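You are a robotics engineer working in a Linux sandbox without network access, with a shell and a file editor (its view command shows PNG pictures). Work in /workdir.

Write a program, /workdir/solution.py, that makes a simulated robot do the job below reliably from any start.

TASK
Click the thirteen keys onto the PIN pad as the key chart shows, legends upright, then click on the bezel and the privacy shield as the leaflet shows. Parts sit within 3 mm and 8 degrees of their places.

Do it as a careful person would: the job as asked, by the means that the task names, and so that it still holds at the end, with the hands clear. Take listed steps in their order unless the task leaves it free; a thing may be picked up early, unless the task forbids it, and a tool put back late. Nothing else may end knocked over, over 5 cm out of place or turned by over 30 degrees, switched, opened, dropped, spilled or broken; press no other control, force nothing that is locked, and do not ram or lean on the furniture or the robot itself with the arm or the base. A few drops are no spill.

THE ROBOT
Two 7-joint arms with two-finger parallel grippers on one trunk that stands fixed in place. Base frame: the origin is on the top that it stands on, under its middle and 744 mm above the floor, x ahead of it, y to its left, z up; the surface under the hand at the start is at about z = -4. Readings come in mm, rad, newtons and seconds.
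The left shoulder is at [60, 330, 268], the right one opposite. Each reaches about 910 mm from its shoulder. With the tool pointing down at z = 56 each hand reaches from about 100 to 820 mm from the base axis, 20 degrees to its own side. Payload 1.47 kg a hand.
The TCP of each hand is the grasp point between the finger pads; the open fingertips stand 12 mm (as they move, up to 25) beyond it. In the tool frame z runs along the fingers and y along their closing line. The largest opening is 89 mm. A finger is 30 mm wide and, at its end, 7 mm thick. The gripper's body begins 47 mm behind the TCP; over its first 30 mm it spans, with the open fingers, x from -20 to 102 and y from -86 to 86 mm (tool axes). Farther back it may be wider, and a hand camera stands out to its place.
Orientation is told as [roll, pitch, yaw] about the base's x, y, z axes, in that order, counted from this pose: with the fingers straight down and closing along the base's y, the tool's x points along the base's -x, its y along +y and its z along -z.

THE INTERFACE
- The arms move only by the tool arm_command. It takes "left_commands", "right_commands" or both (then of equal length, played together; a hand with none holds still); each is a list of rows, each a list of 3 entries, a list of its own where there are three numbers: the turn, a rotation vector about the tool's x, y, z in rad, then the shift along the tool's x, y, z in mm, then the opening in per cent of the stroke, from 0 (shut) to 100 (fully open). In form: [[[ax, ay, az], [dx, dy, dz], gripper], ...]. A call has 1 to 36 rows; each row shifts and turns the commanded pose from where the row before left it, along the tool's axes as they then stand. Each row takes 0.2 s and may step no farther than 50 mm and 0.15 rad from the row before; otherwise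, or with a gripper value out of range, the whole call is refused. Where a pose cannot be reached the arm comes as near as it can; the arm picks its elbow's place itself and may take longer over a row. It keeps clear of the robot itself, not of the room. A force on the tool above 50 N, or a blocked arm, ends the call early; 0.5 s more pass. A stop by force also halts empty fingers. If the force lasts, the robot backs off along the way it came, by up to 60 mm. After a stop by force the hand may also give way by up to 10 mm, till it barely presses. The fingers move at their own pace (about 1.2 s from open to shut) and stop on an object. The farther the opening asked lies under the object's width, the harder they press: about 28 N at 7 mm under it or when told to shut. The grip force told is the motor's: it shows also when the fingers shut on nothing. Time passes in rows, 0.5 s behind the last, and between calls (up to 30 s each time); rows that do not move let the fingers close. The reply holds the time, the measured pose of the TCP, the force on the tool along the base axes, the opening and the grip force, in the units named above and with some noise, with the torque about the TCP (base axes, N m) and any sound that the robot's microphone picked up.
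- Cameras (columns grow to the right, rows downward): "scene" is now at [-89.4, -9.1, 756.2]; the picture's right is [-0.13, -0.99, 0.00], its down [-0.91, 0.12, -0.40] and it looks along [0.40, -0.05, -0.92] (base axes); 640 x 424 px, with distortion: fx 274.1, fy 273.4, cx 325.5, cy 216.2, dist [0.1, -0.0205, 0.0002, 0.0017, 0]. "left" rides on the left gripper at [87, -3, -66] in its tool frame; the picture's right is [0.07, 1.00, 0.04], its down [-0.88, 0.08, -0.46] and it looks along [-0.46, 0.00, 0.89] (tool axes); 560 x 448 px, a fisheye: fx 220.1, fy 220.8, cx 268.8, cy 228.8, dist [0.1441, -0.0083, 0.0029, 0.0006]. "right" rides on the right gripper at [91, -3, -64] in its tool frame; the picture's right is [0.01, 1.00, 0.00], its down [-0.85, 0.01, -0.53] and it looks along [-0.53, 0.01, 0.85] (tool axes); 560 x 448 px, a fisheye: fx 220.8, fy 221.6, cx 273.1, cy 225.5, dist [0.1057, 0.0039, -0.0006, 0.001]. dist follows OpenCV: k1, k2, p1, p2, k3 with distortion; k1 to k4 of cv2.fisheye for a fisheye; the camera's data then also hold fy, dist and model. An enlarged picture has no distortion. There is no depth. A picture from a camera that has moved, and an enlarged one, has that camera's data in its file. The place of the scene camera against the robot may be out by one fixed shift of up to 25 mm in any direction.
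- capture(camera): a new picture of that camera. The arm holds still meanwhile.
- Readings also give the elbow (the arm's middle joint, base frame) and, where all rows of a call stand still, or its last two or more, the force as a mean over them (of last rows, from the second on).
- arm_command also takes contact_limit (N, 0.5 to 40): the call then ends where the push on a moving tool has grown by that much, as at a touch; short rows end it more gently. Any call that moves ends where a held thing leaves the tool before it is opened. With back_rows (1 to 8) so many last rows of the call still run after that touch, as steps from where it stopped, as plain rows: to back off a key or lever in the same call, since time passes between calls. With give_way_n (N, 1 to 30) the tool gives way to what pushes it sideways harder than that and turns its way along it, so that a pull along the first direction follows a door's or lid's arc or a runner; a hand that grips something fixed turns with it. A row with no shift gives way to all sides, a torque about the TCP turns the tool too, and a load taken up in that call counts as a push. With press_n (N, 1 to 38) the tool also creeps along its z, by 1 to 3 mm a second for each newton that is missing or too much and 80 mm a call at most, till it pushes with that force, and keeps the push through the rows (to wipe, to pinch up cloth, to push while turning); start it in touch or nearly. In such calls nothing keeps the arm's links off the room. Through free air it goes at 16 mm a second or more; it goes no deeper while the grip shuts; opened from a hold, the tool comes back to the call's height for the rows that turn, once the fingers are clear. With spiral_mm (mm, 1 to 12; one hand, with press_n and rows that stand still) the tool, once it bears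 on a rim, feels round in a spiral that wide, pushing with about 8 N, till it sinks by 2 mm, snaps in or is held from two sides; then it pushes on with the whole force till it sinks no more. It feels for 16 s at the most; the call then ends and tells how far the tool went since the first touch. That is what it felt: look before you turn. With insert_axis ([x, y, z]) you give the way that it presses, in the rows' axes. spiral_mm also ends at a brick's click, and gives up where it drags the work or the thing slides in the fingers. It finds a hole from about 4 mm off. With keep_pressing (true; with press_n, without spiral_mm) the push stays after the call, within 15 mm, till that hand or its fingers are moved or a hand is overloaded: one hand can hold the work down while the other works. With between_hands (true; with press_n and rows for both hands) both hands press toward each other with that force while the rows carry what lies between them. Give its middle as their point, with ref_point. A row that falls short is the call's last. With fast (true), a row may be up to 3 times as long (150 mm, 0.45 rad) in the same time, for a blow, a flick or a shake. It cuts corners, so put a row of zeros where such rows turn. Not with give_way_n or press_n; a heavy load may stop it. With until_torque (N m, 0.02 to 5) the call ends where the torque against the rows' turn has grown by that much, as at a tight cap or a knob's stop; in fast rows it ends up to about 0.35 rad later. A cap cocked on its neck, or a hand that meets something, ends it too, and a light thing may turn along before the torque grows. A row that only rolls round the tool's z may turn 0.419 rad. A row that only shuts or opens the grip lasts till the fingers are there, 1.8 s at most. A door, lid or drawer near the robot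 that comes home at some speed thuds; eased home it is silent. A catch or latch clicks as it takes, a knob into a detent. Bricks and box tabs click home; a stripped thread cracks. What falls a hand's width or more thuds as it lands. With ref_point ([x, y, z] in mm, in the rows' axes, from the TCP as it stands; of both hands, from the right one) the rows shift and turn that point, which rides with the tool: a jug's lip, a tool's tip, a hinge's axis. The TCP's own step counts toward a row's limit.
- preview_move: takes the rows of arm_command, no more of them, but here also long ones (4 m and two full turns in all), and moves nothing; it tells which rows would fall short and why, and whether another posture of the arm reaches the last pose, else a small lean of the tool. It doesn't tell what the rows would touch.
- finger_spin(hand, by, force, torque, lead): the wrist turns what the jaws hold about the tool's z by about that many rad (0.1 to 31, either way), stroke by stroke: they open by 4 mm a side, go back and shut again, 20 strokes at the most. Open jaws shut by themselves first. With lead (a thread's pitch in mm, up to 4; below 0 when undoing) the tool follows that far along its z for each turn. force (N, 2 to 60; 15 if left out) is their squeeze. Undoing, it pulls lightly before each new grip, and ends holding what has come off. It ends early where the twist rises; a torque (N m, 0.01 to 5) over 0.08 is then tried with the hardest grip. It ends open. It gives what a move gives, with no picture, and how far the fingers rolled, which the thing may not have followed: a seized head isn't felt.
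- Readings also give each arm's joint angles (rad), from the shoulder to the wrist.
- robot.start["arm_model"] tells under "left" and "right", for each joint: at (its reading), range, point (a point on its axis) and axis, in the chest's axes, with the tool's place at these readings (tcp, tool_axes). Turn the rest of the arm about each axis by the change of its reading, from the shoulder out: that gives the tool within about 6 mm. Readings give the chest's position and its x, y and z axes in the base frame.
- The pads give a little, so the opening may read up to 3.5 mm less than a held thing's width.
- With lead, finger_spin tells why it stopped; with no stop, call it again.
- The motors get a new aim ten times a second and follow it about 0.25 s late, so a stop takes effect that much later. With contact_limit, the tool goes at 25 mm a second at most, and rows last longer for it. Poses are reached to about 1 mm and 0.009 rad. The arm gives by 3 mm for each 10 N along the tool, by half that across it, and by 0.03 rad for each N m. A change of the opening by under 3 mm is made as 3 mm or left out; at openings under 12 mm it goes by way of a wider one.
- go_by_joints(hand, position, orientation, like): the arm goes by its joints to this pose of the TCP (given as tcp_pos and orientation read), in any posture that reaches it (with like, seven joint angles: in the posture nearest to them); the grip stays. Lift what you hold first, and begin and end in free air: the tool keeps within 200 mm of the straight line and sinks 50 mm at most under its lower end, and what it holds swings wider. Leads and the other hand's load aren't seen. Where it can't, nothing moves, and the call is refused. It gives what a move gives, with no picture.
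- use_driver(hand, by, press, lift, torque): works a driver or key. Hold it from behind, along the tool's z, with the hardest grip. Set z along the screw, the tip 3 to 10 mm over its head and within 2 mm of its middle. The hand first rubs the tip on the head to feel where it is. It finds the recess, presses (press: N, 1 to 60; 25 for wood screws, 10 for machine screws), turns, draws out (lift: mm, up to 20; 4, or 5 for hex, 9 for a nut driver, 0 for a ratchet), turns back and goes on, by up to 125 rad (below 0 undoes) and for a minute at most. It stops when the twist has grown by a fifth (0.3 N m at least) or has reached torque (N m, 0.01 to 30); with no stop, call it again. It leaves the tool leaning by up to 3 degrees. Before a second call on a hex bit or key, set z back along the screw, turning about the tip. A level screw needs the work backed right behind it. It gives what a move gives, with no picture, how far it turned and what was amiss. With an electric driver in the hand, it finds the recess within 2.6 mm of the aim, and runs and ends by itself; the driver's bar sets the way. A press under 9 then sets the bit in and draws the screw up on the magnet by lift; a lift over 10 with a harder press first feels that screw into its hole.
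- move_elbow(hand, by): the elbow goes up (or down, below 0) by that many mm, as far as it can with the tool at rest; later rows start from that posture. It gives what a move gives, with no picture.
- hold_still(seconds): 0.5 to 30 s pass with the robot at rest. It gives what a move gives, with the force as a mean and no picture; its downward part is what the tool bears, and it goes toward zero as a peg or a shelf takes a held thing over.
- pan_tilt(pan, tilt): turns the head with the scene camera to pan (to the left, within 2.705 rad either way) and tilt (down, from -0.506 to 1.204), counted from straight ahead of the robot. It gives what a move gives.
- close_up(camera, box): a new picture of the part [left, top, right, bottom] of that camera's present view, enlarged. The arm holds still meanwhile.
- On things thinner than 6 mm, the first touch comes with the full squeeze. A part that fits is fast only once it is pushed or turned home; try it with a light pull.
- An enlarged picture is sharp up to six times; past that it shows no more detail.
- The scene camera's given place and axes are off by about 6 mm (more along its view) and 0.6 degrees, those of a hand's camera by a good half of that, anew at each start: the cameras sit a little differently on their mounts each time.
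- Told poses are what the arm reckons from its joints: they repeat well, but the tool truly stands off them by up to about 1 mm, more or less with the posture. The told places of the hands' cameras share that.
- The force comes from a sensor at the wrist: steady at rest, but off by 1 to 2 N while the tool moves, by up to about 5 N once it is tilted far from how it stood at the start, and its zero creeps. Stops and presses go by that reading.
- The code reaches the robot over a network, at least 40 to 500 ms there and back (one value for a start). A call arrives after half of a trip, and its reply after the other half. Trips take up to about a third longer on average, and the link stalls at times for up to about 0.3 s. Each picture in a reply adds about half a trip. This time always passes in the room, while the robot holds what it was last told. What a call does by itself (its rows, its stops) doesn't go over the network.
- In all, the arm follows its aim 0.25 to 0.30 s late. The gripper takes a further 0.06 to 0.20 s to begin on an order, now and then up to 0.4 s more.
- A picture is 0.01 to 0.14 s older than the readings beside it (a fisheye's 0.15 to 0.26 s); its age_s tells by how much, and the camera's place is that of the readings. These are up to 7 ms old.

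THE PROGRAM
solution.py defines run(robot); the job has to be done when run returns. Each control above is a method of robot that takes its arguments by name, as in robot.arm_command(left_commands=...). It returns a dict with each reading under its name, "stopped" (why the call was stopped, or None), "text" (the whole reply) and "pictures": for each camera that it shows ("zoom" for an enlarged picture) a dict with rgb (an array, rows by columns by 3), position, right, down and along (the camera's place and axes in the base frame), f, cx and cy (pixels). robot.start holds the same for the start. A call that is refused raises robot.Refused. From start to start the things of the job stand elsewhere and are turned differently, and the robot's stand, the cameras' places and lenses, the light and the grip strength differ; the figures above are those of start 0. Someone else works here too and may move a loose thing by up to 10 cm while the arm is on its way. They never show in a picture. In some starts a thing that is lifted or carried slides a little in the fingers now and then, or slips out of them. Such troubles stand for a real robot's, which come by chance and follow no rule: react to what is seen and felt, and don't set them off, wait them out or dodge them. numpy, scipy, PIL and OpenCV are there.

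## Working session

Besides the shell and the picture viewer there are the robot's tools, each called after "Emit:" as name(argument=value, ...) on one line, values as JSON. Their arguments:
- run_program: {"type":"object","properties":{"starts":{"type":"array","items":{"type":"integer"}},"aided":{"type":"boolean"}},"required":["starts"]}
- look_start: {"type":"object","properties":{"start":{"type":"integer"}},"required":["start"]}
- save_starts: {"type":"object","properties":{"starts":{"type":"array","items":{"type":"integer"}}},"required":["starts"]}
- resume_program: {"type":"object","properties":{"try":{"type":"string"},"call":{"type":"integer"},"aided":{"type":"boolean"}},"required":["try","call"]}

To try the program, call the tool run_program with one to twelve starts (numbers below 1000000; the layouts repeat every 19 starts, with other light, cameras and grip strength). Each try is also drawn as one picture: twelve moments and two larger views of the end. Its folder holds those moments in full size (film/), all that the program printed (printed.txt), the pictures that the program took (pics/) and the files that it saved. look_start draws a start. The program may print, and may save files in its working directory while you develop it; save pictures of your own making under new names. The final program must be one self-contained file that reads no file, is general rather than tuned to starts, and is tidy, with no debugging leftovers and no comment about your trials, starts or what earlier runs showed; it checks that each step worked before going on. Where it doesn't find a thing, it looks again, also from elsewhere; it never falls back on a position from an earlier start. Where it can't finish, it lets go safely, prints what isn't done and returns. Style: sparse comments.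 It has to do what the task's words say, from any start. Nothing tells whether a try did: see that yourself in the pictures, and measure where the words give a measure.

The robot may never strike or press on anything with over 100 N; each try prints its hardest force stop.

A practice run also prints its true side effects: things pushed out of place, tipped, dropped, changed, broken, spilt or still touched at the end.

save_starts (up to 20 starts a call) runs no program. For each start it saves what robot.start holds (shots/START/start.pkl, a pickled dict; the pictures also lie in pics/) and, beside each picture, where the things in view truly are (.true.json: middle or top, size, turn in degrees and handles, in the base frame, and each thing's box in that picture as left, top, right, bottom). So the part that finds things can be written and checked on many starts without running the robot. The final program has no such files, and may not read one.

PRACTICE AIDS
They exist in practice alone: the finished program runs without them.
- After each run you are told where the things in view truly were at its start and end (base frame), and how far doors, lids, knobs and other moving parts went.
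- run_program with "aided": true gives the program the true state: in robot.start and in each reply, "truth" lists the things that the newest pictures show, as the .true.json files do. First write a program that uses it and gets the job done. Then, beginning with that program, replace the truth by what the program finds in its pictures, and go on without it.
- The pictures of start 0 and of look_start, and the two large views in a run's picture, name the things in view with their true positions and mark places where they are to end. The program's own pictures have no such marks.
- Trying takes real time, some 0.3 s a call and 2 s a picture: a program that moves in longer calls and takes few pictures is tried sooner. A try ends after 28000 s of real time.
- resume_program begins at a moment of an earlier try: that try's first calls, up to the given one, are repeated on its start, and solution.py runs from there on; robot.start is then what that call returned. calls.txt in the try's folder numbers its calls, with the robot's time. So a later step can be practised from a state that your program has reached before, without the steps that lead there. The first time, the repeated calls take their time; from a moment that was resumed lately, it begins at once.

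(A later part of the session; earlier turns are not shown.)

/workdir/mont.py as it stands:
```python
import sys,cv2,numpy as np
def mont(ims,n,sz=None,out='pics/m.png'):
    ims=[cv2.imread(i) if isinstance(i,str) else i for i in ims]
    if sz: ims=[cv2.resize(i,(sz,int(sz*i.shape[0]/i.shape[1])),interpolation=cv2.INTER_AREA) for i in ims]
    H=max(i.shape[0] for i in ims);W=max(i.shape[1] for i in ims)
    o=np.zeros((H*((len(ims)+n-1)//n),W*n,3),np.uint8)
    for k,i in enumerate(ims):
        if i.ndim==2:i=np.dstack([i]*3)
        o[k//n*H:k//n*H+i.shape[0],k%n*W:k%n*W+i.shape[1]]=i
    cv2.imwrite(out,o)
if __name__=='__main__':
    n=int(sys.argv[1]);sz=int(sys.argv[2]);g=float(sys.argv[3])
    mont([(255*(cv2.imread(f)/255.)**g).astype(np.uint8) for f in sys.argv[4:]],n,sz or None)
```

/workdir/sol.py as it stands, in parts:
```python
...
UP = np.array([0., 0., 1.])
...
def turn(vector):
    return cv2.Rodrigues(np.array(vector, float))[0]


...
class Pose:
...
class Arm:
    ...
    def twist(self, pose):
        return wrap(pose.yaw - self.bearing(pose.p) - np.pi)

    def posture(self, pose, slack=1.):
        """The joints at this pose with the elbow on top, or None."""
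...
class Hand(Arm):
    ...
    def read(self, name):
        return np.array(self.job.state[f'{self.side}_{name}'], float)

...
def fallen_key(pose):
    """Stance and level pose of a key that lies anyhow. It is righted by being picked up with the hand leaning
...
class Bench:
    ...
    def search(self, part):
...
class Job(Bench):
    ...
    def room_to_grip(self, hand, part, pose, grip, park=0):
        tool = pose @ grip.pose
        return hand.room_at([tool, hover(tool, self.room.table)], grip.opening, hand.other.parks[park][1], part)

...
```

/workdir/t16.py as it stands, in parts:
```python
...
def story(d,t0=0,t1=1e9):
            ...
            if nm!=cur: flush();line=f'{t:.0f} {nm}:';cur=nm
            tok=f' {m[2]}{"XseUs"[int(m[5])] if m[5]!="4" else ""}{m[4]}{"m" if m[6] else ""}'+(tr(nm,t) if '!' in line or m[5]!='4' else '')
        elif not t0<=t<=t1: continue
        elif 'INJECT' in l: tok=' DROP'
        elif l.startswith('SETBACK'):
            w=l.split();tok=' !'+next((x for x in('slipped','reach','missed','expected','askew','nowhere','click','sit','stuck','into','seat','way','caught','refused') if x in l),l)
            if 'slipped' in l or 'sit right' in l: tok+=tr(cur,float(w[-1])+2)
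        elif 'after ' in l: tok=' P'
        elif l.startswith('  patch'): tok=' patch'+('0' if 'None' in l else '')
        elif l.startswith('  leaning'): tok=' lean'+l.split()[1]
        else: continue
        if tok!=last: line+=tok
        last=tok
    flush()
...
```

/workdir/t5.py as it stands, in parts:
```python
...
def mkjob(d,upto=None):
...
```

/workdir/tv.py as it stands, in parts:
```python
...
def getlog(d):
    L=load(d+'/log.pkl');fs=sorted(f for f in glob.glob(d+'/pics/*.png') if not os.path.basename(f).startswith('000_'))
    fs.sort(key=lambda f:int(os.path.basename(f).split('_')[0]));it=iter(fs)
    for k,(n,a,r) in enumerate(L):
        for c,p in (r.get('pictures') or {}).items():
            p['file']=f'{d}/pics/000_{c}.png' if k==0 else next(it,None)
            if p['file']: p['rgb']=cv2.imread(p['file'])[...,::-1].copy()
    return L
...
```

Emit:
run_program(starts=[38,39,40,41], aided=true)

```text
start 38: the program ran to its end; ended at 2473 s after 1385 calls; force stops 0; side effects: none; picture: runs/015_start38/film.png
truly, at the start (base frame, mm): number one key middle [470.0, 182.0, 1.0], turned -147.0 degrees; number two key middle [368.0, -236.0, 1.0], turned 117.0 degrees; number three key middle [300.0, 130.0, 1.0], turned 169.0 degrees; number four key middle [382.0, -155.0, 1.0], turned -3.0 degrees; number five key middle [167.0, 273.0, 1.0], turned -23.0 degrees; number six key middle [189.0, 121.0, 1.0], turned 24.0 degrees; number seven key middle [143.0, 38.0, 1.0], turned 156.0 degrees; number eight key middle [210.0, -154.0, 1.0], turned 157.0 degrees; number nine key middle [296.0, -123.0, 1.0], turned -91.0 degrees; number zero key middle [261.0, 119.0, 1.0], turned 125.0 degrees; cancel key middle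 [288.0, 179.0, 1.0], turned 89.0 degrees; clear key middle [313.0, -330.0, 1.0], turned -87.0 degrees; enter key middle [177.0, -179.0, 1.0], turned -154.0 degrees; key bezel middle [111.0, -56.0, 4.0], turned 78.0 degrees; privacy shield middle [389.0, 170.0, 14.0], turned 76.0 degrees; key chart middle [613.0, 193.0, 129.0], turned -93.0 degrees
truly, at the end (base frame, mm): number one key middle [351.0, 17.0, 33.0], turned -93.0 degrees; number two key middle [349.0, -5.0, 33.0], turned -94.0 degrees; number three key middle [348.0, -27.0, 33.0], turned -94.0 degrees; number four key middle [334.0, 18.0, 33.0], turned -93.0 degrees; number five key middle [332.0, -4.0, 33.0], turned -94.0 degrees; number six key middle [331.0, -26.0, 33.0], turned -94.0 degrees; number seven key middle [317.0, 19.0, 33.0], turned -94.0 degrees; number eight key middle [315.0, -3.0, 33.0], turned -94.0 degrees; number nine key middle [314.0, -25.0, 33.0], turned -93.0 degrees; number zero key middle [298.0, -2.0, 33.0], turned -95.0 degrees; cancel key middle [283.0, 21.0, 33.0], turned -94.0 degrees; clear key middle [281.0, -1.0, 33.0], turned -93.0 degrees; enter key middle [280.0, -23.0, 33.0], turned -94.0 degrees; key bezel middle [317.0, -3.0, 34.0], turned -94.0 degrees; privacy shield middle [322.0, -3.0, 50.0], turned -94.0 degrees; key chart middle [613.0, 193.0, 129.0], turned -93.0 degrees

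calls 1386 real 1872 cpu 441

start 39: the program ran to its end; ended at 5817 s after 2796 calls; force stops 0; side effects: none; picture: runs/015_start39/film.png
truly, at the start (base frame, mm): number one key middle [108.0, -71.0, -1.0], turned -1.0 degrees; number two key middle [106.0, -238.0, -1.0], turned -73.0 degrees; number three key middle [372.0, -175.0, -1.0], turned 130.0 degrees; number four key middle [468.0, 392.0, -1.0], turned 71.0 degrees; number five key middle [262.0, -122.0, -1.0], turned -96.0 degrees; number six key middle [377.0, 284.0, -1.0], turned -96.0 degrees; number seven key middle [431.0, -81.0, -1.0], turned -100.0 degrees; number eight key middle [297.0, 276.0, -1.0], turned -99.0 degrees; number nine key middle [483.0, 182.0, -1.0], turned 4.0 degrees; number zero key middle [248.0, 402.0, -1.0], turned -125.0 degrees; cancel key middle [426.0, -6.0, -1.0], turned 85.0 degrees; clear key middle [224.0, 209.0, -1.0], turned -44.0 degrees; enter key middle [498.0, -142.0, -1.0], turned 123.0 degrees; key bezel middle [198.0, 48.0, 1.0], turned 165.0 degrees; privacy shield middle [327.0, -59.0, 11.0], turned 173.0 degrees; key chart middle [600.0, 278.0, 126.0], turned -86.0 degrees
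truly, at the end (base frame, mm): number one key middle [380.0, 97.0, 30.0], turned -87.0 degrees; number two key middle [381.0, 75.0, 30.0], turned -87.0 degrees; number three key middle [382.0, 53.0, 30.0], turned -89.0 degrees; number four key middle [363.0, 97.0, 30.0], turned -86.0 degrees; number five key middle [364.0, 75.0, 30.0], turned -88.0 degrees; number six key middle [365.0, 53.0, 30.0], turned -87.0 degrees; number seven key middle [346.0, 96.0, 30.0], turned -88.0 degrees; number eight key middle [347.0, 74.0, 30.0], turned -88.0 degrees; number nine key middle [348.0, 52.0, 30.0], turned -88.0 degrees; number zero key middle [330.0, 74.0, 30.0], turned -89.0 degrees; cancel key middle [312.0, 95.0, 30.0], turned -88.0 degrees; clear key middle [313.0, 73.0, 30.0], turned -88.0 degrees; enter key middle [314.0, 51.0, 30.0], turned -88.0 degrees; key bezel middle [349.0, 74.0, 31.0], turned -88.0 degrees; privacy shield middle [354.0, 74.0, 48.0], turned -88.0 degrees; key chart middle [600.0, 278.0, 126.0], turned -86.0 degrees

calls 2797 real 5577 cpu 2409

start 40: the program ran to its end; ended at 2393 s after 1232 calls; force stops 2, the hardest at 50 N; side effects: none; picture: runs/015_start40/film.png
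truly, at the start (base frame, mm): number one key middle [456.0, 46.0, -1.0], turned -88.0 degrees; number two key middle [345.0, -158.0, -1.0], turned -53.0 degrees; number three key middle [242.0, 291.0, -1.0], turned 117.0 degrees; number four key middle [471.0, -247.0, -1.0], turned -61.0 degrees; number five key middle [369.0, -191.0, -1.0], turned 100.0 degrees; number six key middle [271.0, 164.0, -1.0], turned -80.0 degrees; number seven key middle [424.0, -131.0, -1.0], turned 158.0 degrees; number eight key middle [216.0, -108.0, -1.0], turned -19.0 degrees; number nine key middle [322.0, 89.0, -1.0], turned 140.0 degrees; number zero key middle [281.0, 208.0, -1.0], turned 74.0 degrees; cancel key middle [302.0, -102.0, -1.0], turned 29.0 degrees; clear key middle [239.0, -296.0, -1.0], turned 154.0 degrees; enter key middle [388.0, 95.0, -1.0], turned 128.0 degrees; key bezel middle [357.0, 254.0, 1.0], turned 171.0 degrees; privacy shield middle [368.0, -264.0, 11.0], turned 92.0 degrees; pin pad leaflet middle [637.0, -185.0, 126.0], turned -88.0 degrees
truly, at the end (base frame, mm): number one key middle [373.0, 11.0, 30.0], turned -87.0 degrees; number two key middle [374.0, -11.0, 30.0], turned -87.0 degrees; number three key middle [375.0, -33.0, 30.0], turned -87.0 degrees; number four key middle [526.0, -203.0, -1.0], turned -6.0 degrees; number five key middle [357.0, -12.0, 30.0], turned -87.0 degrees; number six key middle [358.0, -34.0, 30.0], turned -87.0 degrees; number seven key middle [339.0, 9.0, 30.0], turned -85.0 degrees; number eight key middle [340.0, -13.0, 30.0], turned -87.0 degrees; number nine key middle [341.0, -35.0, 30.0], turned -87.0 degrees; number zero key middle [323.0, -14.0, 30.0], turned -85.0 degrees; cancel key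 middle [305.0, 7.0, 30.0], turned -87.0 degrees; clear key middle [306.0, -15.0, 30.0], turned -88.0 degrees; enter key middle [307.0, -37.0, 30.0], turned -88.0 degrees; key bezel middle [357.0, 254.0, 1.0], turned 171.0 degrees; privacy shield middle [368.0, -264.0, 11.0], turned 92.0 degrees; key chart middle [610.0, 178.0, 126.0], turned -90.0 degrees
truly, parts that move: first receipt printer turns from 0 (shut) to 40 (open) degrees: -0 at the start, -0 to -0 on the way, -0 at the end
Stopped: the key 4 is out of reach. Not fitted: key 4, bezel, shield
calls 1233 real 1816 cpu 483

start 41: the program ran to its end; ended at 1960 s after 1156 calls; force stops 0; side effects: none; picture: runs/015_start41/film.png
truly, at the start (base frame, mm): number one key middle [309.0, 109.0, 5.0], turned 82.0 degrees; number two key middle [343.0, -308.0, 5.0], turned -33.0 degrees; number three key middle [410.0, -105.0, 5.0], turned 15.0 degrees; number four key middle [313.0, -126.0, 5.0], turned 123.0 degrees; number five key middle [207.0, -30.0, 5.0], turned -17.0 degrees; number six key middle [184.0, 27.0, 5.0], turned -171.0 degrees; number seven key middle [206.0, 137.0, 5.0], turned -65.0 degrees; number eight key middle [206.0, -185.0, 5.0], turned 120.0 degrees; number nine key middle [262.0, 140.0, 5.0], turned 32.0 degrees; number zero key middle [405.0, 105.0, 5.0], turned -68.0 degrees; cancel key middle [254.0, -103.0, 5.0], turned -166.0 degrees; clear key middle [448.0, -18.0, 5.0], turned -153.0 degrees; enter key middle [347.0, 141.0, 5.0], turned -44.0 degrees; key bezel middle [238.0, 279.0, 8.0], turned 33.0 degrees; privacy shield middle [448.0, -200.0, 18.0], turned 36.0 degrees; pin pad leaflet middle [628.0, -147.0, 132.0], turned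 -82.0 degrees
truly, at the end (base frame, mm): number one key middle [347.0, 15.0, 36.0], turned -82.0 degrees; number two key middle [350.0, -7.0, 36.0], turned -82.0 degrees; number three key middle [353.0, -29.0, 36.0], turned -82.0 degrees; number four key middle [330.0, 13.0, 36.0], turned -84.0 degrees; number five key middle [333.0, -9.0, 36.0], turned -81.0 degrees; number six key middle [336.0, -31.0, 36.0], turned -82.0 degrees; number seven key middle [313.0, 10.0, 36.0], turned -80.0 degrees; number eight key middle [316.0, -11.0, 36.0], turned -83.0 degrees; number nine key middle [319.0, -33.0, 36.0], turned -82.0 degrees; number zero key middle [299.0, -14.0, 36.0], turned -82.0 degrees; cancel key middle [279.0, 6.0, 36.0], turned -83.0 degrees; clear key middle [282.0, -16.0, 36.0], turned -82.0 degrees; enter key middle [285.0, -38.0, 36.0], turned -81.0 degrees; key bezel middle [318.0, -11.0, 38.0], turned -82.0 degrees; privacy shield middle [323.0, -11.0, 54.0], turned -82.0 degrees; pin pad leaflet middle [628.0, -147.0, 132.0], turned -82.0 degrees

calls 1157 real 1583 cpu 445
```

```bash
cd /workdir && python3 - <<'E'
s=open('t16.py').read()
s=s.replace("""        elif l.startswith('  leaning'): tok=' lean'+l.split()[1]
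""","""        elif l.startswith('  inspect'): ti=float(l.split()[-1]);continue
        elif l.startswith('  astray'):
            w=l.split();p=np.array(re.search(r'\\[([^]]*)\\]',l)[1].split(),float)
            x=next((T[w[1]] for u,T in H if u>=ti-8 and w[1] in T),None)
            tok=f' A{w[2][1:]}'+(f'/{np.linalg.norm(p-x["centre"]):.0f}' if x else '')
""").replace("('0' if 'None' in l else '')","('0' if '[]' in l else '')")
open('t16.py','w').write(s)
E
W=900 python3 t16.py runs/015_start{38,39,40,41}
```

```text
== runs/015_start38
196 1: r0 DROP !slipped(-98,157,-25 y-161 t180) A.81/0 rX4m(-98,157,-25 y-161 t180) A.78/1 rX14m(14,-103,-25 y159 t180) A.8/1 rX4m(-96,-186,-21 y-128 t100) A.76/0 lX14m(-26,-107,-21 y21 t100) l0(-221,-52,-25 y-52 t0) P
749 3: l0 DROP !slipped(28,29,10 y-48 t27) patch A.69/1 rX15m(28,29,10 y-48 t27) r0(11,-104,-25 y-21 t0) P
936 4: r0 DROP !slipped(-22,17,8 y2 t0) P
990 5: r0 r3 !way r0(-265,-166,-25 y71 t0) r3(-265,-166,-25 y71 t0) l13m(-265,-166,-25 y71 t0) DROP !slipped(23,-131,-25 y-16 t0) l0(23,-131,-25 y-16 t0) P
1107 6: l0 DROP !slipped(22,17,8 y-0 t0) P
1164 7: l0 DROP !slipped(-48,-135,-24 y-78 t97) A.77/0 lX14m(-48,-135,-24 y-78 t97) r0(123,51,-25 y5 t0) P
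1409 9: r0 DROP !slipped(59,21,-17 y143 t180) patch A.58/1 rX12m(59,21,-17 y143 t180) A.77/1 rX14m(14,-105,-25 y160 t180) A.8/2 rX14m(-15,-142,-21 y-135 t100) rX3m(-15,-142,-21 y-135 t100) A.76/0 rX14m(54,-102,-21 y-162 t100) r0(-12,-138,-25 y43 t0) P
1996 CLEAR: r0 DROP !slipped(110,40,-25 y-1 t0) patch0 r0(110,40,-25 y-1 t0) P
2101 ENTER: l0 DROP !slipped(147,-144,-25 y35 t0) l0(147,-144,-25 y35 t0) P
2185 bezel: r3 DROP !slipped(45,-161,-22 y-143 t0) r0(45,-161,-22 y-143 t0) P
2280 shield: l0 DROP !slipped(-113,50,-8 y108 t6) A.57/3 lX0m(-113,50,-8 y108 t6) l0(-153,3,-12 y150 t0) P
== runs/015_start39
221 1: r0 DROP !slipped(-48,-86,-23 y-31 t97) patch A.63/1 lX10m(-48,-86,-23 y-31 t97) A.68/1 lX14m(119,-140,-23 y-72 t97) r0(232,-58,-24 y-124 t0) P
490 2: r16m !slipped(135,-238,-23 y-97 t97) A.69/1 rX3m(135,-238,-23 y-97 t97) A.76/1 rX14m(118,-141,-23 y120 t97) l0(-72,-127,-24 y-52 t0) P
825 4: l0 DROP !slipped(-295,104,-23 y140 t97) A.72/0 lX4m(-295,104,-23 y140 t97) A.58/1 lX14m(121,-100,-23 y13 t97) r0(233,-58,-24 y55 t0) P
1134 6: l0 DROP !slipped(22,18,8 y2 t0) P
1191 7: r0 DROP !slipped(119,50,-23 y-56 t97) A.74/1 rX14m(119,50,-23 y-56 t97) r0(178,98,-24 y87 t0) P
1360 8: l0 DROP !slipped(3,-8,8 y-5 t92) patch A.66/1 lX9m(3,-8,8 y-5 t92) A.72/1 lX14m(120,-137,-23 y100 t97) r0(197,-115,-24 y167 t0) P
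1643 9: r0 DROP !slipped(17,-19,9 y-143 t100) patch A.54/1 A.33/93 A.3/150 A.32/92 A.23/93 A.42/240 A.29/144 A.3/105 A.36/150 A.31/48 A.26/159 A.23/103 A.3/145 A.3/92 A.24/102 A.26/80 A.28/92 A.36/647 A.46/482 A.45/383 A.48/481 A.31/126 A.42/239 A.37/127 A.28/91 A.25/106 A.24/80 A.3/144 A.3/395 A.15/405 !nowhere
3266 0: l7m DROP !slipped(130,-84,-24 y-110 t0) r3(130,-84,-24 y-110 t0) !expected r3(130,-84,-24 y-110 t0) !seat P
3568 ENTER: r0 DROP !slipped(107,102,-24 y133 t180) A.31/79 A.5/1 A.28/234 A.32/165 A.24/201 patch A.42/175 A.59/141 lX13m(107,102,-24 y133 t180) A.67/243 lX14m(107,102,-24 y133 t180) A.71/231 rX14m(107,102,-24 y133 t180) A.51/2 A.4/158 A.28/165 A.25/204 patch A.42/176 A.28/44 A.45/142 A.32/247 A.36/292 A.31/169 A.25/131 A.57/1 rX4m(107,102,-24 y133 t180) A.72/1 lX14m(120,-101,-24 y-166 t180) A.54/1 A.37/269 A.37/258 A.42/276 A.44/179 patch A.42/218 A.28/229 A.48/241 A.32/209 A.37/224 A.32/159 A.25/115 A.64/0 rX14m(198,-113,-23 y-12 t97) r0(140,100,-24 y91 t0) P
5684 bezel: r0 DROP !slipped(0,2,10 y0 t0) P
5745 shield: r0 DROP !slipped(-1,7,26 y0 t0) P
== runs/015_start40
180 1: r3 !missed r3(-50,122,-25 y3 t0) !expected r0(10,145,-25 y11 t0) DROP !slipped(-22,34,7 y0 t0) P
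344 3: r0 !missed r3(-309,-83,-25 y-156 t0) !missed r3(-310,-83,-25 y-156 t0) DROP !slipped(-160,-13,-25 y-82 t179) A.8/3 rX14m(-160,-13,-25 y-82 t179) A.81/1 lX3m(-121,-80,-22 y30 t100) A.8/2 rX14m(-91,-126,-22 y67 t100) r0(-42,-159,-25 y-145 t0) P
816 4: r0 DROP !slipped(199,176,-25 y81 t180) A.78/2 !reach
958 6: l0 DROP !slipped(-166,-82,-25 y59 t180) A.81/1 lX14m(-166,-82,-25 y59 t180) A.79/1 lX4m(-168,78,-22 y2 t100) A.76/1 lX14m(-128,-84,-22 y80 t100) l0(-175,76,-25 y-178 t0) P
1346 7: r0 DROP !slipped(-23,-0,7 y2 t0) P
1466 9: l0 DROP !slipped(31,-18,5 y4 t97) patch A.4/48 A.74/2 rX12m(31,-18,5 y4 t97) A.82/1 lX14m(-11,-130,-25 y101 t97) r0(108,-108,-25 y167 t0) P
1831 0: l0 DROP !slipped(-1,-17,7 y2 t0) P
1897 CANCEL: r3 !missed r3(86,-45,-25 y118 t0) DROP !slipped(9,-41,6 y-104 t103) patch A.23/74 A.75/2 rX10m(9,-41,6 y-104 t103) A.81/1 lX14m(-13,-131,-25 y-73 t97) r0(108,-107,-25 y-13 t0) P
2321 ENTER: l0 P !reach
== runs/015_start41
190 1: l0 DROP !slipped(-77,17,-21 y102 t26) patch A.7/2 lX11m(-77,17,-21 y102 t26) l0(-105,-135,-25 y15 t0) !expected r0(-162,-171,-25 y4 t0) P
406 2: r0 DROP !slipped(156,42,-25 y0 t180) A.7/1 lX14m(156,42,-25 y0 t180) A.8/1 rX3m(229,-12,-24 y50 t97) A.76/1 rX14m(151,-48,-24 y107 t97) r0(99,-134,-25 y167 t0) P
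861 5: r0 DROP !slipped(-11,-13,6 y-126 t98) patch A.65/2 rX17m(-11,-13,6 y-126 t98) A.72/1 rX14m(24,-111,-24 y-86 t97) r0(69,-151,-25 y-66 t0) P
1098 6: r0 DROP !slipped(-52,-104,-25 y-92 t0) patch A.3/8 A.37/246 A.29/138 r0(-52,-104,-25 y-92 t0) P
1321 7: l0 DROP !slipped(-23,0,8 y2 t0) P
1425 9: l0 DROP !slipped(21,0,8 y0 t0) P
1475 0: r0 DROP !slipped(-1,-17,8 y0 t0) P
1531 CANCEL: r3 DROP !slipped(-23,-34,8 y-1 t0) P
1580 CLEAR: r3 DROP !slipped(-4,-36,10 y15 t24) patch A.67/1 rX23m(-4,-36,10 y15 t24) !missed P
1744 bezel: r3 DROP !slipped(-204,-1,-22 y78 t0) A.31/308 l0(-204,-1,-22 y78 t0) P
1894 shield: r0 DROP !slipped(-1,7,25 y0 t0) P
```

```bash
cd /workdir && sed -n 1,200p runs/015_start40/out.txt | grep -v "pad view" | cut -c1-220 | head -70
```

```text
pad site [370. -15.   0.] 0.69
board 420 0.87 [ 542. -192.    0.] 3.0
board 210 0.92 [515. 178.   0.] -0.0
right mount [-3.729e+00 -2.770e-01 -5.687e+00  3.000e-03 -1.000e-03  4.000e-03] rms 0.8 touch 8.1 pad [340.7 -13.6  22.7] [[-0.1, -0.4, -0.1], [-0.0, 0.2, -0.1], [-0.2, -0.1, 0.0], [0.2, 0.3, 0.2]]
board 420 0.84 [ 545. -192.   -7.] 2.0
board 210 0.92 [515. 175.  -7.] 1.0
left mount [ 0.641 -0.941 -3.025  0.004 -0.006  0.006] rms 0.53 touch 0.9 pad [340.4 -13.8  23.6] [[-0.1, 0.1, 0.2], [0.2, -0.1, -0.1], [-0.3, 0.0, -0.1], [0.1, 0.1, 0.0]]
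board 420 0.85 [ 542. -192.   -6.] 2.0
board 210 0.92 [515. 178.  -6.] -0.0
0:0.97 6:0.94 bezel:0.67/0.81  <- examine left [276. 242. 221.] 1
CLEAR:0.98 shield:0.57/0.87  <- examine right [ 248. -279.  220.] 7
1:0.96 ENTER:0.96 9:0.93  <- examine right [396.  39. 218.] 3
2:0.95 CANCEL:0.97 5:0.94 8:0.94  <- examine right [ 262. -173.  219.] 0
3:0.94 0:0.96  <- examine right [235. 252. 218.] 2
7:0.94 2:0.97 5:0.97  <- examine right [ 390. -152.  220.] 0
4:0.94 5:0.90  <- examine right [ 434. -257.  221.] 0
key 1 plan right w 17 cost 3 park 0 [457.  46.  -6.] 4  t 179.7
1:0.96  <- examine right [463.  46. 109.] 2
  STOPPED stopped in row 1 (right hand): the held thing left the tool; the commanded pose is now the 200.2
  miss [-0.1 -0.1  2. ] 0.0
SETBACK the fingers missed the key 1 201.6
ENTER:0.93 1:0.95  <- examine right [430.  14. 219.] 6
key 1 plan right w 17 cost 3 park 0 [462.  42.  -6.] 4  t 211.0
1:0.97  <- examine right [468.  44. 109.] 0
  measure key 1 ENTER 0.24
SETBACK the key 1 does not lie as expected 222.7
1:0.96  <- examine right [456. -38. 221.] 3
key 1 plan right w 12 cost 0 park 0 [486. -18.  -6.] 4  t 233.3
1:0.97  <- examine right [486. -18. 109.] 2
  picked [486.2 -16.   -6.4] gap 12.0 off [-0.   0.  -0.3]
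  hold change [-0.   0.3  0. ] [0. 0. 1.]
  INJECT key 1 2 4 256.6
SETBACK the key 1 slipped out of the fingers 259.8
  sits ([-0.3, -0.3, 0.0], 1)
  proud 0.6 press 10 [ 0.4  0.4 -1. ] [-1.7 -2.1  9.3] 0.0 ['snap'] after -0.4
  sits ([-0.3, -0.0, 0.0], 0)
key 2 plan right w 12 cost 0 park 0 [ 346. -159.   -6.] 4  t 292.6
2:0.96 5:0.97  <- examine right [ 345. -158.  108.] 3
  picked [ 346.  -159.4   -6.4] gap 12.0 off [ 0.4 -0.5  0.2]
  hold change [ 0.  -0.3 -0. ] [-0. -0. -0.]
  insert (0, 0) [ 0.4 -0.2 -1.5] [-0.2  0.1  0.2]
  proud 0.9 press 10 [ 0.3  0.1 -0.5] [-2.6 -2.   9.8] 0.0 ['snap'] after -0.2
  sits ([0.0, -0.3, 0.0], 0)
key 3 plan right w 17 cost 0 park 0 [243. 291.  -6.] 4  t 343.7
3:0.93  <- examine right [244. 291. 108.] 2
  STOPPED stopped in row 1 (right hand): the force on the tool passed its limit at 50 N (the reading 359.9
  miss [0.3 0.7 2.2] 0.0
SETBACK the fingers missed the key 3 361.2
3:0.97  <- examine left [153. 315. 331.] 3
key 3 plan right w 17 cost 3 park 0 [241. 290.  -6.] 4  t 377.3
3:0.94  <- examine right [248. 293. 108.] 2
  STOPPED stopped in row 1 (right hand): the held thing left the tool; the commanded pose is now the 402.7
  miss [-0.5  0.5  2.1] 0.0
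SETBACK the fingers missed the key 3 404.1
3:0.96  <- examine left [154. 308. 330.] 3
key 3 plan right w 12 cost 3 park 0 [241. 291.  -6.] 4  t 420.6
3:0.95  <- examine right [243. 284. 108.] 1
  picked [242.2 292.2  -6.4] gap 11.6 off [0.  0.7 0.3]
  INJECT key 3 10 26 451.1
SETBACK the key 3 slipped out of the fingers 456.1
0:0.94 6:0.92 9:0.96 ENTER:0.93  <- examine right [304. 111. 220.] 4
  inspect [320.  142.5  -1.4] 484.2
  astray 3 0.8 [320.5 143.5  -2.4] [ 11. 178.] 5 19663
key 3 plan right w 13.000000000000028 cost 14 park 0 [320. 144.  -8.] 0 move t 484.2
  picked [320.5 143.5  -8.3] gap 14.0 off [-0.6  0.6 -0. ]
  set down [264.  89.  21.] [-0.  -0.5  0.8] [ 0.981  0.358 -0.044  2.327  1.293  0.649 -2.365]
6:0.93 9:0.98  <- examine right [236.  66. 220.] 4
  inspect [255.  102.5  -1.4] 580.7
  astray 3 0.81 [254.5 103.    1.6] [123.  99.] 5 19663
key 3 plan left w 13.0 cost 3 park 0 [254. 103.  -8.] 0 move t 580.7
```

```bash
cd /workdir && cat t7.py; python3 - <<'E'
from tv import *
L=getlog('runs/015_start40')
for k,(n,a,r) in enumerate(L):
    if 194<r.get('t',0)<203 or 356<r.get('t',0)<362:
        print(k,n,r['t'],r.get('right_tcp_pos'),r.get('right_orientation'),r.get('right_force'),r.get('right_finger_gap'),r.get('right_finger_force'),r.get('stopped'),len(a.get('right_commands',[])), a.get('right_commands',[[0,0,0]])[-1][2])
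E
grep -c "miss" runs/01[2-5]*/out.txt | grep -v ":0"; grep -h "mount" runs/01[3-5]*/out.txt | sed 's/.*rms/rms/' | cut -c1-50 | paste - - 
```

```text
from tv import *
import sys
L=load(sys.argv[1]+'/log.pkl');h=sys.argv[2]
st={}
for k,(n,a,r) in enumerate(L):
    st.update(r)
    if int(sys.argv[3])<=k<=int(sys.argv[4]): print(k,n[:7],{x:(len(y) if isinstance(y,list) else y) for x,y in a.items()},st['t'],st[h+'_tcp_pos'],st[h+'_orientation'],'F',st[h+'_force'],'gap',st[h+'_finger_gap'],st[h+'_finger_force'],r.get('heard') or '',(r.get('stopped') or '')[:60])
110 arm_command 195.3 [461.2, 44.5, 49.2] [0.002, 0.004, 0.031] [0.2, 0.1, -0.4] 25.6 0.0 None 1 28.5472972972973
111 arm_command 198.1 [460.8, 44.7, 26.2] [0.004, -0.005, 0.042] [0.0, -0.1, 0.0] 25.6 0.0 None 10 28.5472972972973
112 arm_command 200.2 [461.3, 45.0, 27.8] [0.004, -0.005, 0.042] [0.4, -0.1, 0.7] 0.0 21.8 stopped in row 1 (right hand): the held thing left the tool; the commanded pose is now the measured one 1 0.0
113 arm_command 201.6 [461.7, 45.8, 29.9] [0.004, -0.005, 0.042] [-0.7, 0.0, 3.2] 25.2 0.0 None 1 28.5472972972973
214 arm_command 358.3 [243.4, 291.3, 25.8] [0.0, -0.002, -2.672] [-0.1, 0.0, -0.3] 24.8 0.0 None 10 28.5472972972973
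215 arm_command 359.9 [243.7, 291.6, 28.0] [0.0, -0.002, -2.672] [-0.2, -0.1, 1.5] 0.0 22.4 stopped in row 1 (right hand): the force on the tool passed its limit at 50 N (the readings are from after the stop); the commanded pose is now the measured one 1 0.0
216 arm_command 361.2 [243.8, 291.4, 28.2] [0.0, -0.002, -2.674] [-0.3, -0.3, 1.1] 25.2 0.5 None 1 28.5472972972973
runs/013_start1/out.txt:2
runs/013_start5/out.txt:47
runs/013_start6/out.txt:47
runs/014_start23/out.txt:8
runs/014_start24/out.txt:2
runs/014_start25/out.txt:74
runs/015_start40/out.txt:8
runs/015_start41/out.txt:2
rms 0.5 touch -2.6 pad [347.2  74.   24.1] [[0.3, 	rms 0.28 touch 1.4 pad [346.8  74.   24. ] [[0.0, 
rms 0.46 touch -2.3 pad [315.8  -2.2  30.7] [[0.0,	rms 0.32 touch 4.6 pad [315.3  -2.6  29.8] [[-0.1,
rms 0.36 touch -3.0 pad [340.1 -13.1  24. ] [[-0.1	rms 0.67 touch 2.7 pad [339.7 -12.8  24. ] [[-0.1,
rms 0.41 touch -4.0 pad [316.6 -11.9  23.5] [[-0.1	rms 0.63 touch -5.7 pad [316.3 -11.7  23.1] [[-0.3
rms 0.5 touch -0.9 pad [286.5 -37.7  26. ] [[-0.0,	rms 0.42 touch 9.6 pad [287.4 -37.7  25.7] [[0.0, 
rms 0.55 touch -4.8 pad [ 325.8 -106.8   26.1] [[0	rms 0.33 touch -2.3 pad [ 325.7 -106.8   26.2] [[-
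rms 0.42 touch -2.4 pad [314.4 139.8  24.8] [[0.0,	rms 0.37 touch 6.9 pad [313.5 140.5  24.6] [[-0.1,
rms 0.28 touch 1.8 pad [323.5 -25.9  22.4] [[-0.0,	rms 0.3 touch 2.8 pad [323.9 -26.5  22.9] [[-0.1, 
rms 0.33 touch -0.1 pad [321.4  10.3  26.2] [[-0.0	rms 0.57 touch 3.0 pad [322.   10.8  26.1] [[-0.1,
rms 0.84 touch -4.0 pad [346.8  74.9  29.2] [[-0.2	rms 0.79 touch 4.8 pad [347.   73.8  28.9] [[-0.2,
rms 0.76 touch 0.4 pad [340.3 -12.8  22.7] [[0.0, 	rms 0.79 touch 4.6 pad [339.9 -12.9  22.4] [[-0.0,
rms 0.46 touch -4.5 pad [316.1 -11.8  23.7] [[0.1,	rms 0.32 touch -6.9 pad [316.  -11.5  23.6] [[-0.1
rms 0.42 touch 1.0 pad [286.4 -37.6  22.3] [[0.0, 	rms 0.46 touch 3.3 pad [286.4 -37.8  22.2] [[0.1, 
rms 0.46 touch -0.1 pad [ 326.  -105.8   29.4] [[0	rms 0.46 touch -2.6 pad [ 325.3 -106.5   29.5] [[-
rms 0.55 touch -1.0 pad [313.3 139.6  19.8] [[0.2,	rms 0.35 touch -0.3 pad [313.1 140.5  20.2] [[0.0,
rms 0.36 touch 6.0 pad [315.4  -2.7  26.1] [[-0.1,	rms 0.6 touch -1.0 pad [315.5  -2.8  26. ] [[-0.1,
rms 0.93 touch -8.8 pad [346.8  74.4  23.2] [[-0.1	rms 0.75 touch 1.0 pad [346.6  74.2  23.3] [[0.0, 
rms 0.8 touch 8.1 pad [340.7 -13.6  22.7] [[-0.1, 	rms 0.53 touch 0.9 pad [340.4 -13.8  23.6] [[-0.1,
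rms 0.81 touch -11.8 pad [316.2 -11.1  30.4] [[-0.	rms 0.48 touch 2.3 pad [316.1 -12.5  30. ] [[-0.0,
```

```bash
cd /workdir && for d in runs/013_start1 runs/014_start23 runs/014_start24 runs/015_start41; do echo $d; grep -B3 "^  miss" $d/out.txt | grep "plan\|miss\|STOP" | cut -c1-130; done; grep -h "^  insert" runs/01[2-5]*/out.txt | python3 -c "
import sys,re,collections,numpy as np
z=[];c=collections.Counter()
for l in sys.stdin:
    c[re.search(r'\(.*?\)',l)[0]]+=1
    if '(0, 0)' in l: z.append(float(re.search(r'\[([^]]*)\]',l)[1].split()[2]))
print(c);print(np.histogram(z,np.arange(-3,9,.5)))"
```

```text
runs/013_start1
key 5 plan right w 12 cost 0 park 0 [ 261. -123.   -6.] 4  t 546.1
  miss [ 0.4  0.7 16.3] 20.5
runs/014_start23
key 6 plan right w 17 cost 17 park 0 [316. -48.  28.] 0 move t 628.3
  miss [-0.7 -0.2  2.3] 1.5
key 6 plan right w 17 cost 17 park 0 [315. -49.  22.] 0 move t 654.1
  miss [0.6 0.6 0.3] 28.4
  miss [-1.8  0.1  9.6] 23.9
key CLEAR plan left w 17 cost 17 park 0 [306. -17.  34.] 0 move t 1918.9
  miss [-0.4 -0.2  0.3] 0.0
runs/014_start24
key 9 plan right w 17 cost 17 park 0 [ 336. -115.   35.] 0 move t 2370.9
  miss [1.6 2.9 5.3] 1.9
runs/015_start41
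key CLEAR plan right w 13.000000000000057 cost 23 park 0 [281. -14.  29.] 0 move t 1624.2
  miss [ 0.3  0.4 -0.7] 0.0
Counter({'(0, 0)': 484, '(1.1, 0)': 65, '(-1.1, 0)': 63, '(0, 1)': 62, '(0, -1)': 61, '(2.3, 0)': 57, '(-2.3, 0)': 57, '(1.2, 0)': 1, '(-1.2, 0)': 1})
(array([66, 29,  9, 34, 29,  6,  1,  0,  0,  0,  0,  0,  0,  0,  0,  0,  0,
        0,  0,  0,  0,  0,  0]), array([-3. , -2.5, -2. , -1.5, -1. , -0.5,  0. ,  0.5,  1. ,  1.5,  2. ,
        2.5,  3. ,  3.5,  4. ,  4.5,  5. ,  5.5,  6. ,  6.5,  7. ,  7.5,
        8. ,  8.5]))
```

```bash
cd /workdir && python3 - <<'E'
import glob,re,collections,numpy as np
Z=collections.defaultdict(list)
for f in sorted(glob.glob('runs/01[3-5]*/out.txt')):
    n=0
    for l in open(f):
        m=re.match(r'(key \w+|bezel|shield) plan \w+ w (\S+)',l)
        if m: cur=(m[1].split()[0],round(float(m[2])));nm=m[1]
        if l.startswith('  insert (0, 0)'):
            z=-float(re.search(r'\[([^]]*)\]',l)[1].split()[2]);Z[cur].append(z)
        if l.startswith('  insert (1.1'): print(f[5:16],nm,z,end='; ')
print()
for k,z in Z.items(): print(k,np.histogram(z,np.arange(-1,8.1,.5))[0])
E
grep -n -A22 "key 0 plan right" runs/015_start39/out.txt | cut -c1-150 | head -50
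```

```text
013_start4/ shield 8.7; 013_start5/ shield 13.0; 013_start6/ shield 8.0; 014_start21 key 5 10.7; 014_start21 key 5 9.9; 014_start24 key 4 12.0; 014_start24 key 4 12.5; 014_start24 key 5 9.7; 014_start24 key 5 10.0; 014_start24 key 6 11.0; 014_start24 key 6 10.5; 014_start24 key 6 17.0; 014_start24 key 6 10.4; 014_start24 key 6 7.4; 014_start24 key 8 19.5; 014_start24 key 8 18.9; 014_start24 key ENTER 9.7; 014_start24 key ENTER 9.7; 014_start24 key 4 10.7; 014_start24 key 4 10.7; 014_start24 key 4 10.7; 014_start24 key 4 10.7; 014_start24 key 4 10.5; 014_start24 key 4 10.7; 014_start25 key 5 12.2; 014_start25 key 5 12.1; 014_start25 key 5 11.8; 014_start25 key 5 11.7; 014_start25 key 5 12.2; 014_start25 key 5 13.1; 014_start25 key 5 12.8; 014_start25 key 6 11.1; 014_start25 key 8 12.3; 014_start25 key 8 11.6; 014_start25 key 8 11.1; 014_start25 key 8 11.5; 014_start25 key 8 11.5; 014_start25 key 8 11.6; 014_start25 key 8 11.8; 014_start25 key 8 11.7; 014_start25 key 9 12.3; 014_start25 key 9 12.8; 014_start25 key 9 12.9; 014_start25 key 9 12.8; 014_start25 key 5 12.2; 014_start25 key 5 11.9; 014_start25 key 5 11.4; 014_start25 key 8 12.3; 014_start25 key 8 11.3; 014_start25 key 8 11.4; 014_start25 key 8 11.5; 014_start25 key 8 12.7; 014_start25 key 8 11.6; 014_start25 key 8 11.7; 014_start25 key 8 11.5; 014_start25 key 8 11.7; 014_start25 key 8 11.4; 014_start25 key 8 11.5; 014_start25 key 8 11.4; 014_start25 key 8 11.7; 014_start25 key 8 11.4; 014_start25 key 8 11.2; 014_start25 key 8 12.4; 015_start39 key 0 11.1; 015_start40 key 8 4.8; 
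('key', 12) [ 0  0  0  7 10  2  6 16 36 11  1  0  0  0  0  0  1  2]
('key', 17) [ 0  0  2  4  6  3  7 25 44 17  6  1  0  0  0  0  0  0]
('bezel', 76) [0 0 0 5 4 0 0 0 0 0 0 0 0 0 1 0 0 0]
('shield', 83) [0 0 1 4 9 4 0 0 0 0 0 0 0 0 0 0 0 1]
311:key 0 plan right w 12 cost 3 park 0 [268. -58.  -7.] 4  t 3325.6
312-0:0.98  <- examine right [261. -56. 108.] 1
313-  measure key 0 0 0.6
314-SETBACK the key 0 does not lie as expected 3339.9
315-0:0.97  <- examine right [241. -90. 220.] 0
316:key 0 plan right w 12 cost 3 park 0 [266. -59.  -7.] 4  t 3347.6
317-0:0.97  <- examine right [261. -56. 110.] 1
318-  picked [267.4 -58.3  -6.7] gap 12.1 off [0.2 0.2 0. ]
319-  hold change [-0.6  0.6  0. ] [ 0.  0. -0.]
320-  insert (0, 0) [ -0.1   0.  -11.1] [0.3 0.6 1.3]
321-  insert (1.1, 0) [ -0.3  -0.8 -11.2] [0.7 0.3 1.6]
322-  insert (-1.1, 0) [  0.3   0.6 -11.2] [0.5 0.4 1.6]
323-  insert (0, 1) [ -0.1   0.2 -11. ] [0.3 0.3 1.5]
324-  insert (0, -1) [  0.1  -0.3 -11.3] [0.9 0.8 1.2]
325-  insert (0, 0) [  0.1  -0.1 -11.1] [0.7 0.3 1.3]
326-  insert (0, 0) [ -0.6  -0.  -11.2] [0.4 0.4 1.6]
327-  insert (2.3, 0) [ -0.4  -0.3 -11. ] [0.4 0.1 1.3]
328-  insert (-2.3, 0) [ 0.6  0.2 -4.4] [0.1 0.6 0.2]
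329-  touch 7.6
330-SETBACK the key 0 is not in its seat 3428.0
331-  sits ([-0.6, -0.3, -0.0], 2)
332-  proud 1.0 press 10 [ 0.5 -0.4 -0.4] [-2.4  0.3 11.1] 0.0 ['snap'] after -0.1
333-  sits ([-0.6, 0.9, 0.0], 2)
334-key CANCEL plan left w 12 cost 3 park 0 [426.  -6.  -7.] 4  t 3464.5
335-CANCEL:0.97  <- examine left [426. -12. 108.] 3
336-  picked [425.5  -4.6  -6.7] gap 12.1 off [-0.3  0.3  0.9]
337-  hold change [1.2 0.6 0. ] [0. 0. 0.]
338-  insert (0, 0) [-0.1  0.6 -0.5] [ 0.7 -0.4  1.9]
```

```bash
cd /workdir && grep -n -B3 -A3 "astray 4" runs/015_start40/out.txt | cut -c1-160; cat > t19.py <<'E'
from t5 import *
j,L=mkjob('runs/015_start40')
p=j.keys[3]
pose=Pose((526,-203,j.room.table+11),turn(UP*np.radians(-6))@turn((0,np.pi,0)))
p.stance,p.pose=fallen_key(pose)
print(len(p.stance.grips),len(p.stance.spare_grips),[(q.p.round(),round(q.yaw,2)) for s,q in j.room.solids[5:]])
for h in j.hands:
  for g in p.stance.spare_grips[:18]+p.stance.spare_grips[90:108]:
    t=p.pose@g.pose;q=h.posture(t,0)
    print(h.side,g.kind,round(h.twist(t),2),round(j.room_to_grip(h,p,p.pose,g),1),None if q is None else q.round(2))
E
python3 t19.py | grep -v "None$" | head -70
```

```text
103-SETBACK the key 4 slipped out of the fingers 841.7
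104-7:0.96  <- examine right [ 486. -213.  220.] 1
105-  inspect [ 527.5 -205.    -1.4] 874.5
106:  astray 4 0.78 [ 527.  -204.    -2.4] [174. 177.] 5 26505
107-SETBACK the key 4 is out of reach 874.5
108-key 5 plan right w 12 cost 0 park 0 [ 370. -192.   -6.] 4  t 874.5
109-5:0.97  <- examine right [ 370. -192.  108.] 4
4 180 [(array([ 539., -193.,   -6.]), np.float64(0.03)), (array([511., 178.,  -6.]), np.float64(-0.0))]
right (6, 3, 0, 0) -1.94 -6.4 [ 0.27  0.39 -0.    2.19 -0.    0.55  1.94]
right (6, 3, 0, 0) 1.2 -6.4 [ 0.27  0.39  0.    2.19 -0.    0.55 -1.2 ]
right (6, 3, 0, 7) -1.96 -7.2 [ 0.28  0.4  -0.    2.18 -0.    0.56  1.96]
right (6, 3, 0, 7) 1.21 -5.5 [ 0.25  0.39  0.    2.2  -0.    0.55 -1.21]
right (6, 3, 0, -7) -1.93 -5.5 [ 0.25  0.39 -0.    2.2  -0.    0.55  1.93]
right (6, 3, 0, -7) 1.19 -7.2 [ 0.28  0.4   0.    2.18 -0.    0.56 -1.19]
right (6, 3, 0, 13) -1.97 -8.0 [ 0.29  0.4  -0.    2.17 -0.    0.56  1.97]
right (6, 3, 0, 13) 1.23 -4.7 [ 0.24  0.38  0.    2.21 -0.    0.55 -1.22]
right (6, 3, 0, -13) -1.92 -4.7 [ 0.24  0.38 -0.    2.21 -0.    0.55  1.92]
right (6, 3, 0, -13) 1.18 -8.0 [ 0.29  0.41  0.    2.17 -0.    0.56 -1.17]
right (6, 4, 0.35, -11) -1.94 -4.7 [ 0.35  0.48  0.03  2.02 -0.43  0.85  2.37]
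right (6, 4, 0.35, -11) 1.2 -4.3 [ 0.18  0.37  0.01  2.24  0.7   0.53 -1.88]
right (6, 4, -0.35, 11) -1.95 -4.3 [0.18 0.37 0.01 2.24 0.7  0.53 1.26]
right (6, 4, -0.35, 11) 1.2 -4.7 [ 0.35  0.48  0.03  2.02 -0.43  0.86 -0.77]
right (6, 5, 0.6, -11) -1.95 -8.2 [ 0.43  0.6   0.06  1.85 -0.58  1.13  2.53]
right (6, 5, 0.6, -11) 1.21 -4.0 [ 0.13  0.4  -0.06  2.22  1.07  0.71 -2.29]
right (6, 5, -0.6, 11) -1.93 -4.0 [ 0.13  0.4  -0.06  2.22  1.07  0.71  0.85]
right (6, 5, -0.6, 11) 1.19 -15.8 [ 0.43  0.6   0.06  1.85 -0.58  1.13 -0.61]
right (4, 3, 0, 0) 2.77 -inf [ 0.27  0.39 -0.    2.19 -0.    0.55 -2.77]
right (4, 3, 0, 0) -0.37 -47.3 [ 0.27  0.39 -0.    2.19 -0.    0.56  0.37]
right (4, 3, 0, 7) 2.78 -inf [ 0.26  0.41 -0.    2.17 -0.    0.57 -2.78]
right (4, 3, 0, 7) -0.38 -41.0 [ 0.27  0.38 -0.    2.22 -0.    0.54  0.38]
right (4, 3, 0, -7) 2.77 -inf [ 0.27  0.38  0.    2.22 -0.    0.54 -2.77]
right (4, 3, 0, -7) -0.37 -53.5 [ 0.26  0.41 -0.    2.17 -0.    0.57  0.37]
right (4, 3, 0, 13) 2.78 -inf [ 0.26  0.42 -0.    2.14 -0.    0.57 -2.78]
right (4, 3, 0, 13) -0.38 -35.7 [ 0.28  0.36 -0.    2.24 -0.    0.54  0.38]
right (4, 3, 0, -13) 2.76 -inf [ 0.28  0.36  0.    2.24 -0.    0.54 -2.76]
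right (4, 3, 0, -13) -0.36 -58.8 [ 0.26  0.42 -0.    2.14 -0.    0.57  0.36]
right (4, 4, 0.35, -11) 2.77 -inf [ 0.23  0.57 -0.01  1.84  0.13  1.07 -2.9 ]
right (4, 4, 0.35, -11) -0.37 -inf [ 0.41  0.33 -0.2   2.42 -0.67  0.08  1.  ]
right (4, 4, -0.35, 11) 2.77 -inf [ 0.41  0.33 -0.2   2.42 -0.67  0.08 -2.14]
right (4, 4, -0.35, 11) -0.37 -75.3 [ 0.23  0.57 -0.01  1.84  0.13  1.07  0.24]
right (4, 5, 0.6, -11) 2.77 -inf [ 0.2   0.8  -0.02  1.48  0.17  1.45 -2.93]
right (4, 5, -0.6, 11) -0.37 -76.5 [ 0.2   0.8  -0.02  1.48  0.17  1.45  0.21]
left (6, 3, 0, 0) -0.82 -63.0 [ 0.85  1.14 -0.    0.86  0.    1.14 -0.82]
left (6, 3, 0, 0) 2.32 -63.0 [ 0.85  1.14 -0.    0.87  0.    1.14  2.32]
left (6, 3, 0, 7) -0.83 -65.0 [ 0.84  1.11 -0.    0.92  0.    1.11 -0.83]
left (6, 3, 0, 7) 2.33 -inf [ 0.86  1.18 -0.    0.8   0.    1.17  2.33]
left (6, 3, 0, -7) -0.82 -inf [ 0.86  1.18 -0.    0.8   0.    1.17 -0.82]
left (6, 3, 0, -7) 2.31 -65.0 [ 0.84  1.11 -0.    0.92  0.    1.11  2.31]
left (6, 3, 0, 13) -0.84 -66.5 [ 0.84  1.08 -0.    0.97  0.    1.09 -0.84]
left (6, 3, 0, 13) 2.33 -inf [ 0.87  1.22 -0.    0.72  0.    1.2   2.33]
left (6, 3, 0, -13) -0.81 -inf [ 0.87  1.22 -0.    0.71  0.    1.2  -0.81]
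left (6, 3, 0, -13) 2.3 -66.5 [ 0.84  1.08 -0.    0.97  0.    1.09  2.3 ]
left (6, 4, 0.35, -11) -0.82 -73.9 [ 0.74  0.93  0.08  1.32  0.33  0.7  -1.13]
left (6, 4, -0.35, 11) 2.32 -73.9 [0.74 0.93 0.08 1.32 0.33 0.7  2.01]
left (6, 5, 0.6, -11) -0.83 -74.0 [ 0.62  0.88  0.18  1.48  0.71  0.53 -1.54]
left (6, 5, -0.6, 11) 2.31 -74.0 [0.62 0.88 0.18 1.48 0.71 0.53 1.6 ]
left (4, 3, 0, 0) -2.39 -62.9 [ 0.85  1.14 -0.    0.87  0.    1.14 -2.39]
left (4, 3, 0, 0) 0.75 -63.0 [ 0.85  1.14 -0.    0.86  0.    1.14  0.75]
left (4, 3, 0, 7) -2.4 -inf [ 0.85  1.18 -0.    0.79  0.    1.17 -2.4 ]
left (4, 3, 0, 7) 0.75 -57.5 [ 0.86  1.11 -0.    0.93  0.    1.11  0.75]
left (4, 3, 0, -7) -2.39 -57.4 [ 0.86  1.11 -0.    0.93  0.    1.11 -2.39]
left (4, 3, 0, -7) 0.74 -inf [ 0.85  1.18 -0.    0.79  0.    1.17  0.74]
left (4, 3, 0, 13) -2.41 -inf [ 0.84  1.22 -0.    0.72  0.    1.2  -2.41]
left (4, 3, 0, 13) 0.76 -52.7 [ 0.86  1.08 -0.    0.98  0.    1.09  0.76]
left (4, 3, 0, -13) -2.38 -52.5 [ 0.86  1.08 -0.    0.98  0.    1.08 -2.38]
left (4, 3, 0, -13) 0.74 -inf [ 0.84  1.22 -0.    0.72  0.    1.2   0.73]
left (4, 4, 0.35, -11) 0.75 -22.8 [ 0.96  0.92 -0.08  1.35 -0.32  0.65  1.04]
left (4, 4, -0.35, 11) -2.4 -22.8 [ 0.96  0.92 -0.08  1.35 -0.32  0.65 -2.1 ]
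left (4, 5, 0.6, -11) 0.75 -7.8 [ 1.08  0.87 -0.21  1.52 -0.71  0.46  1.47]
left (4, 5, -0.6, 11) -2.39 -7.8 [ 1.08  0.87 -0.21  1.52 -0.71  0.46 -1.67]
```

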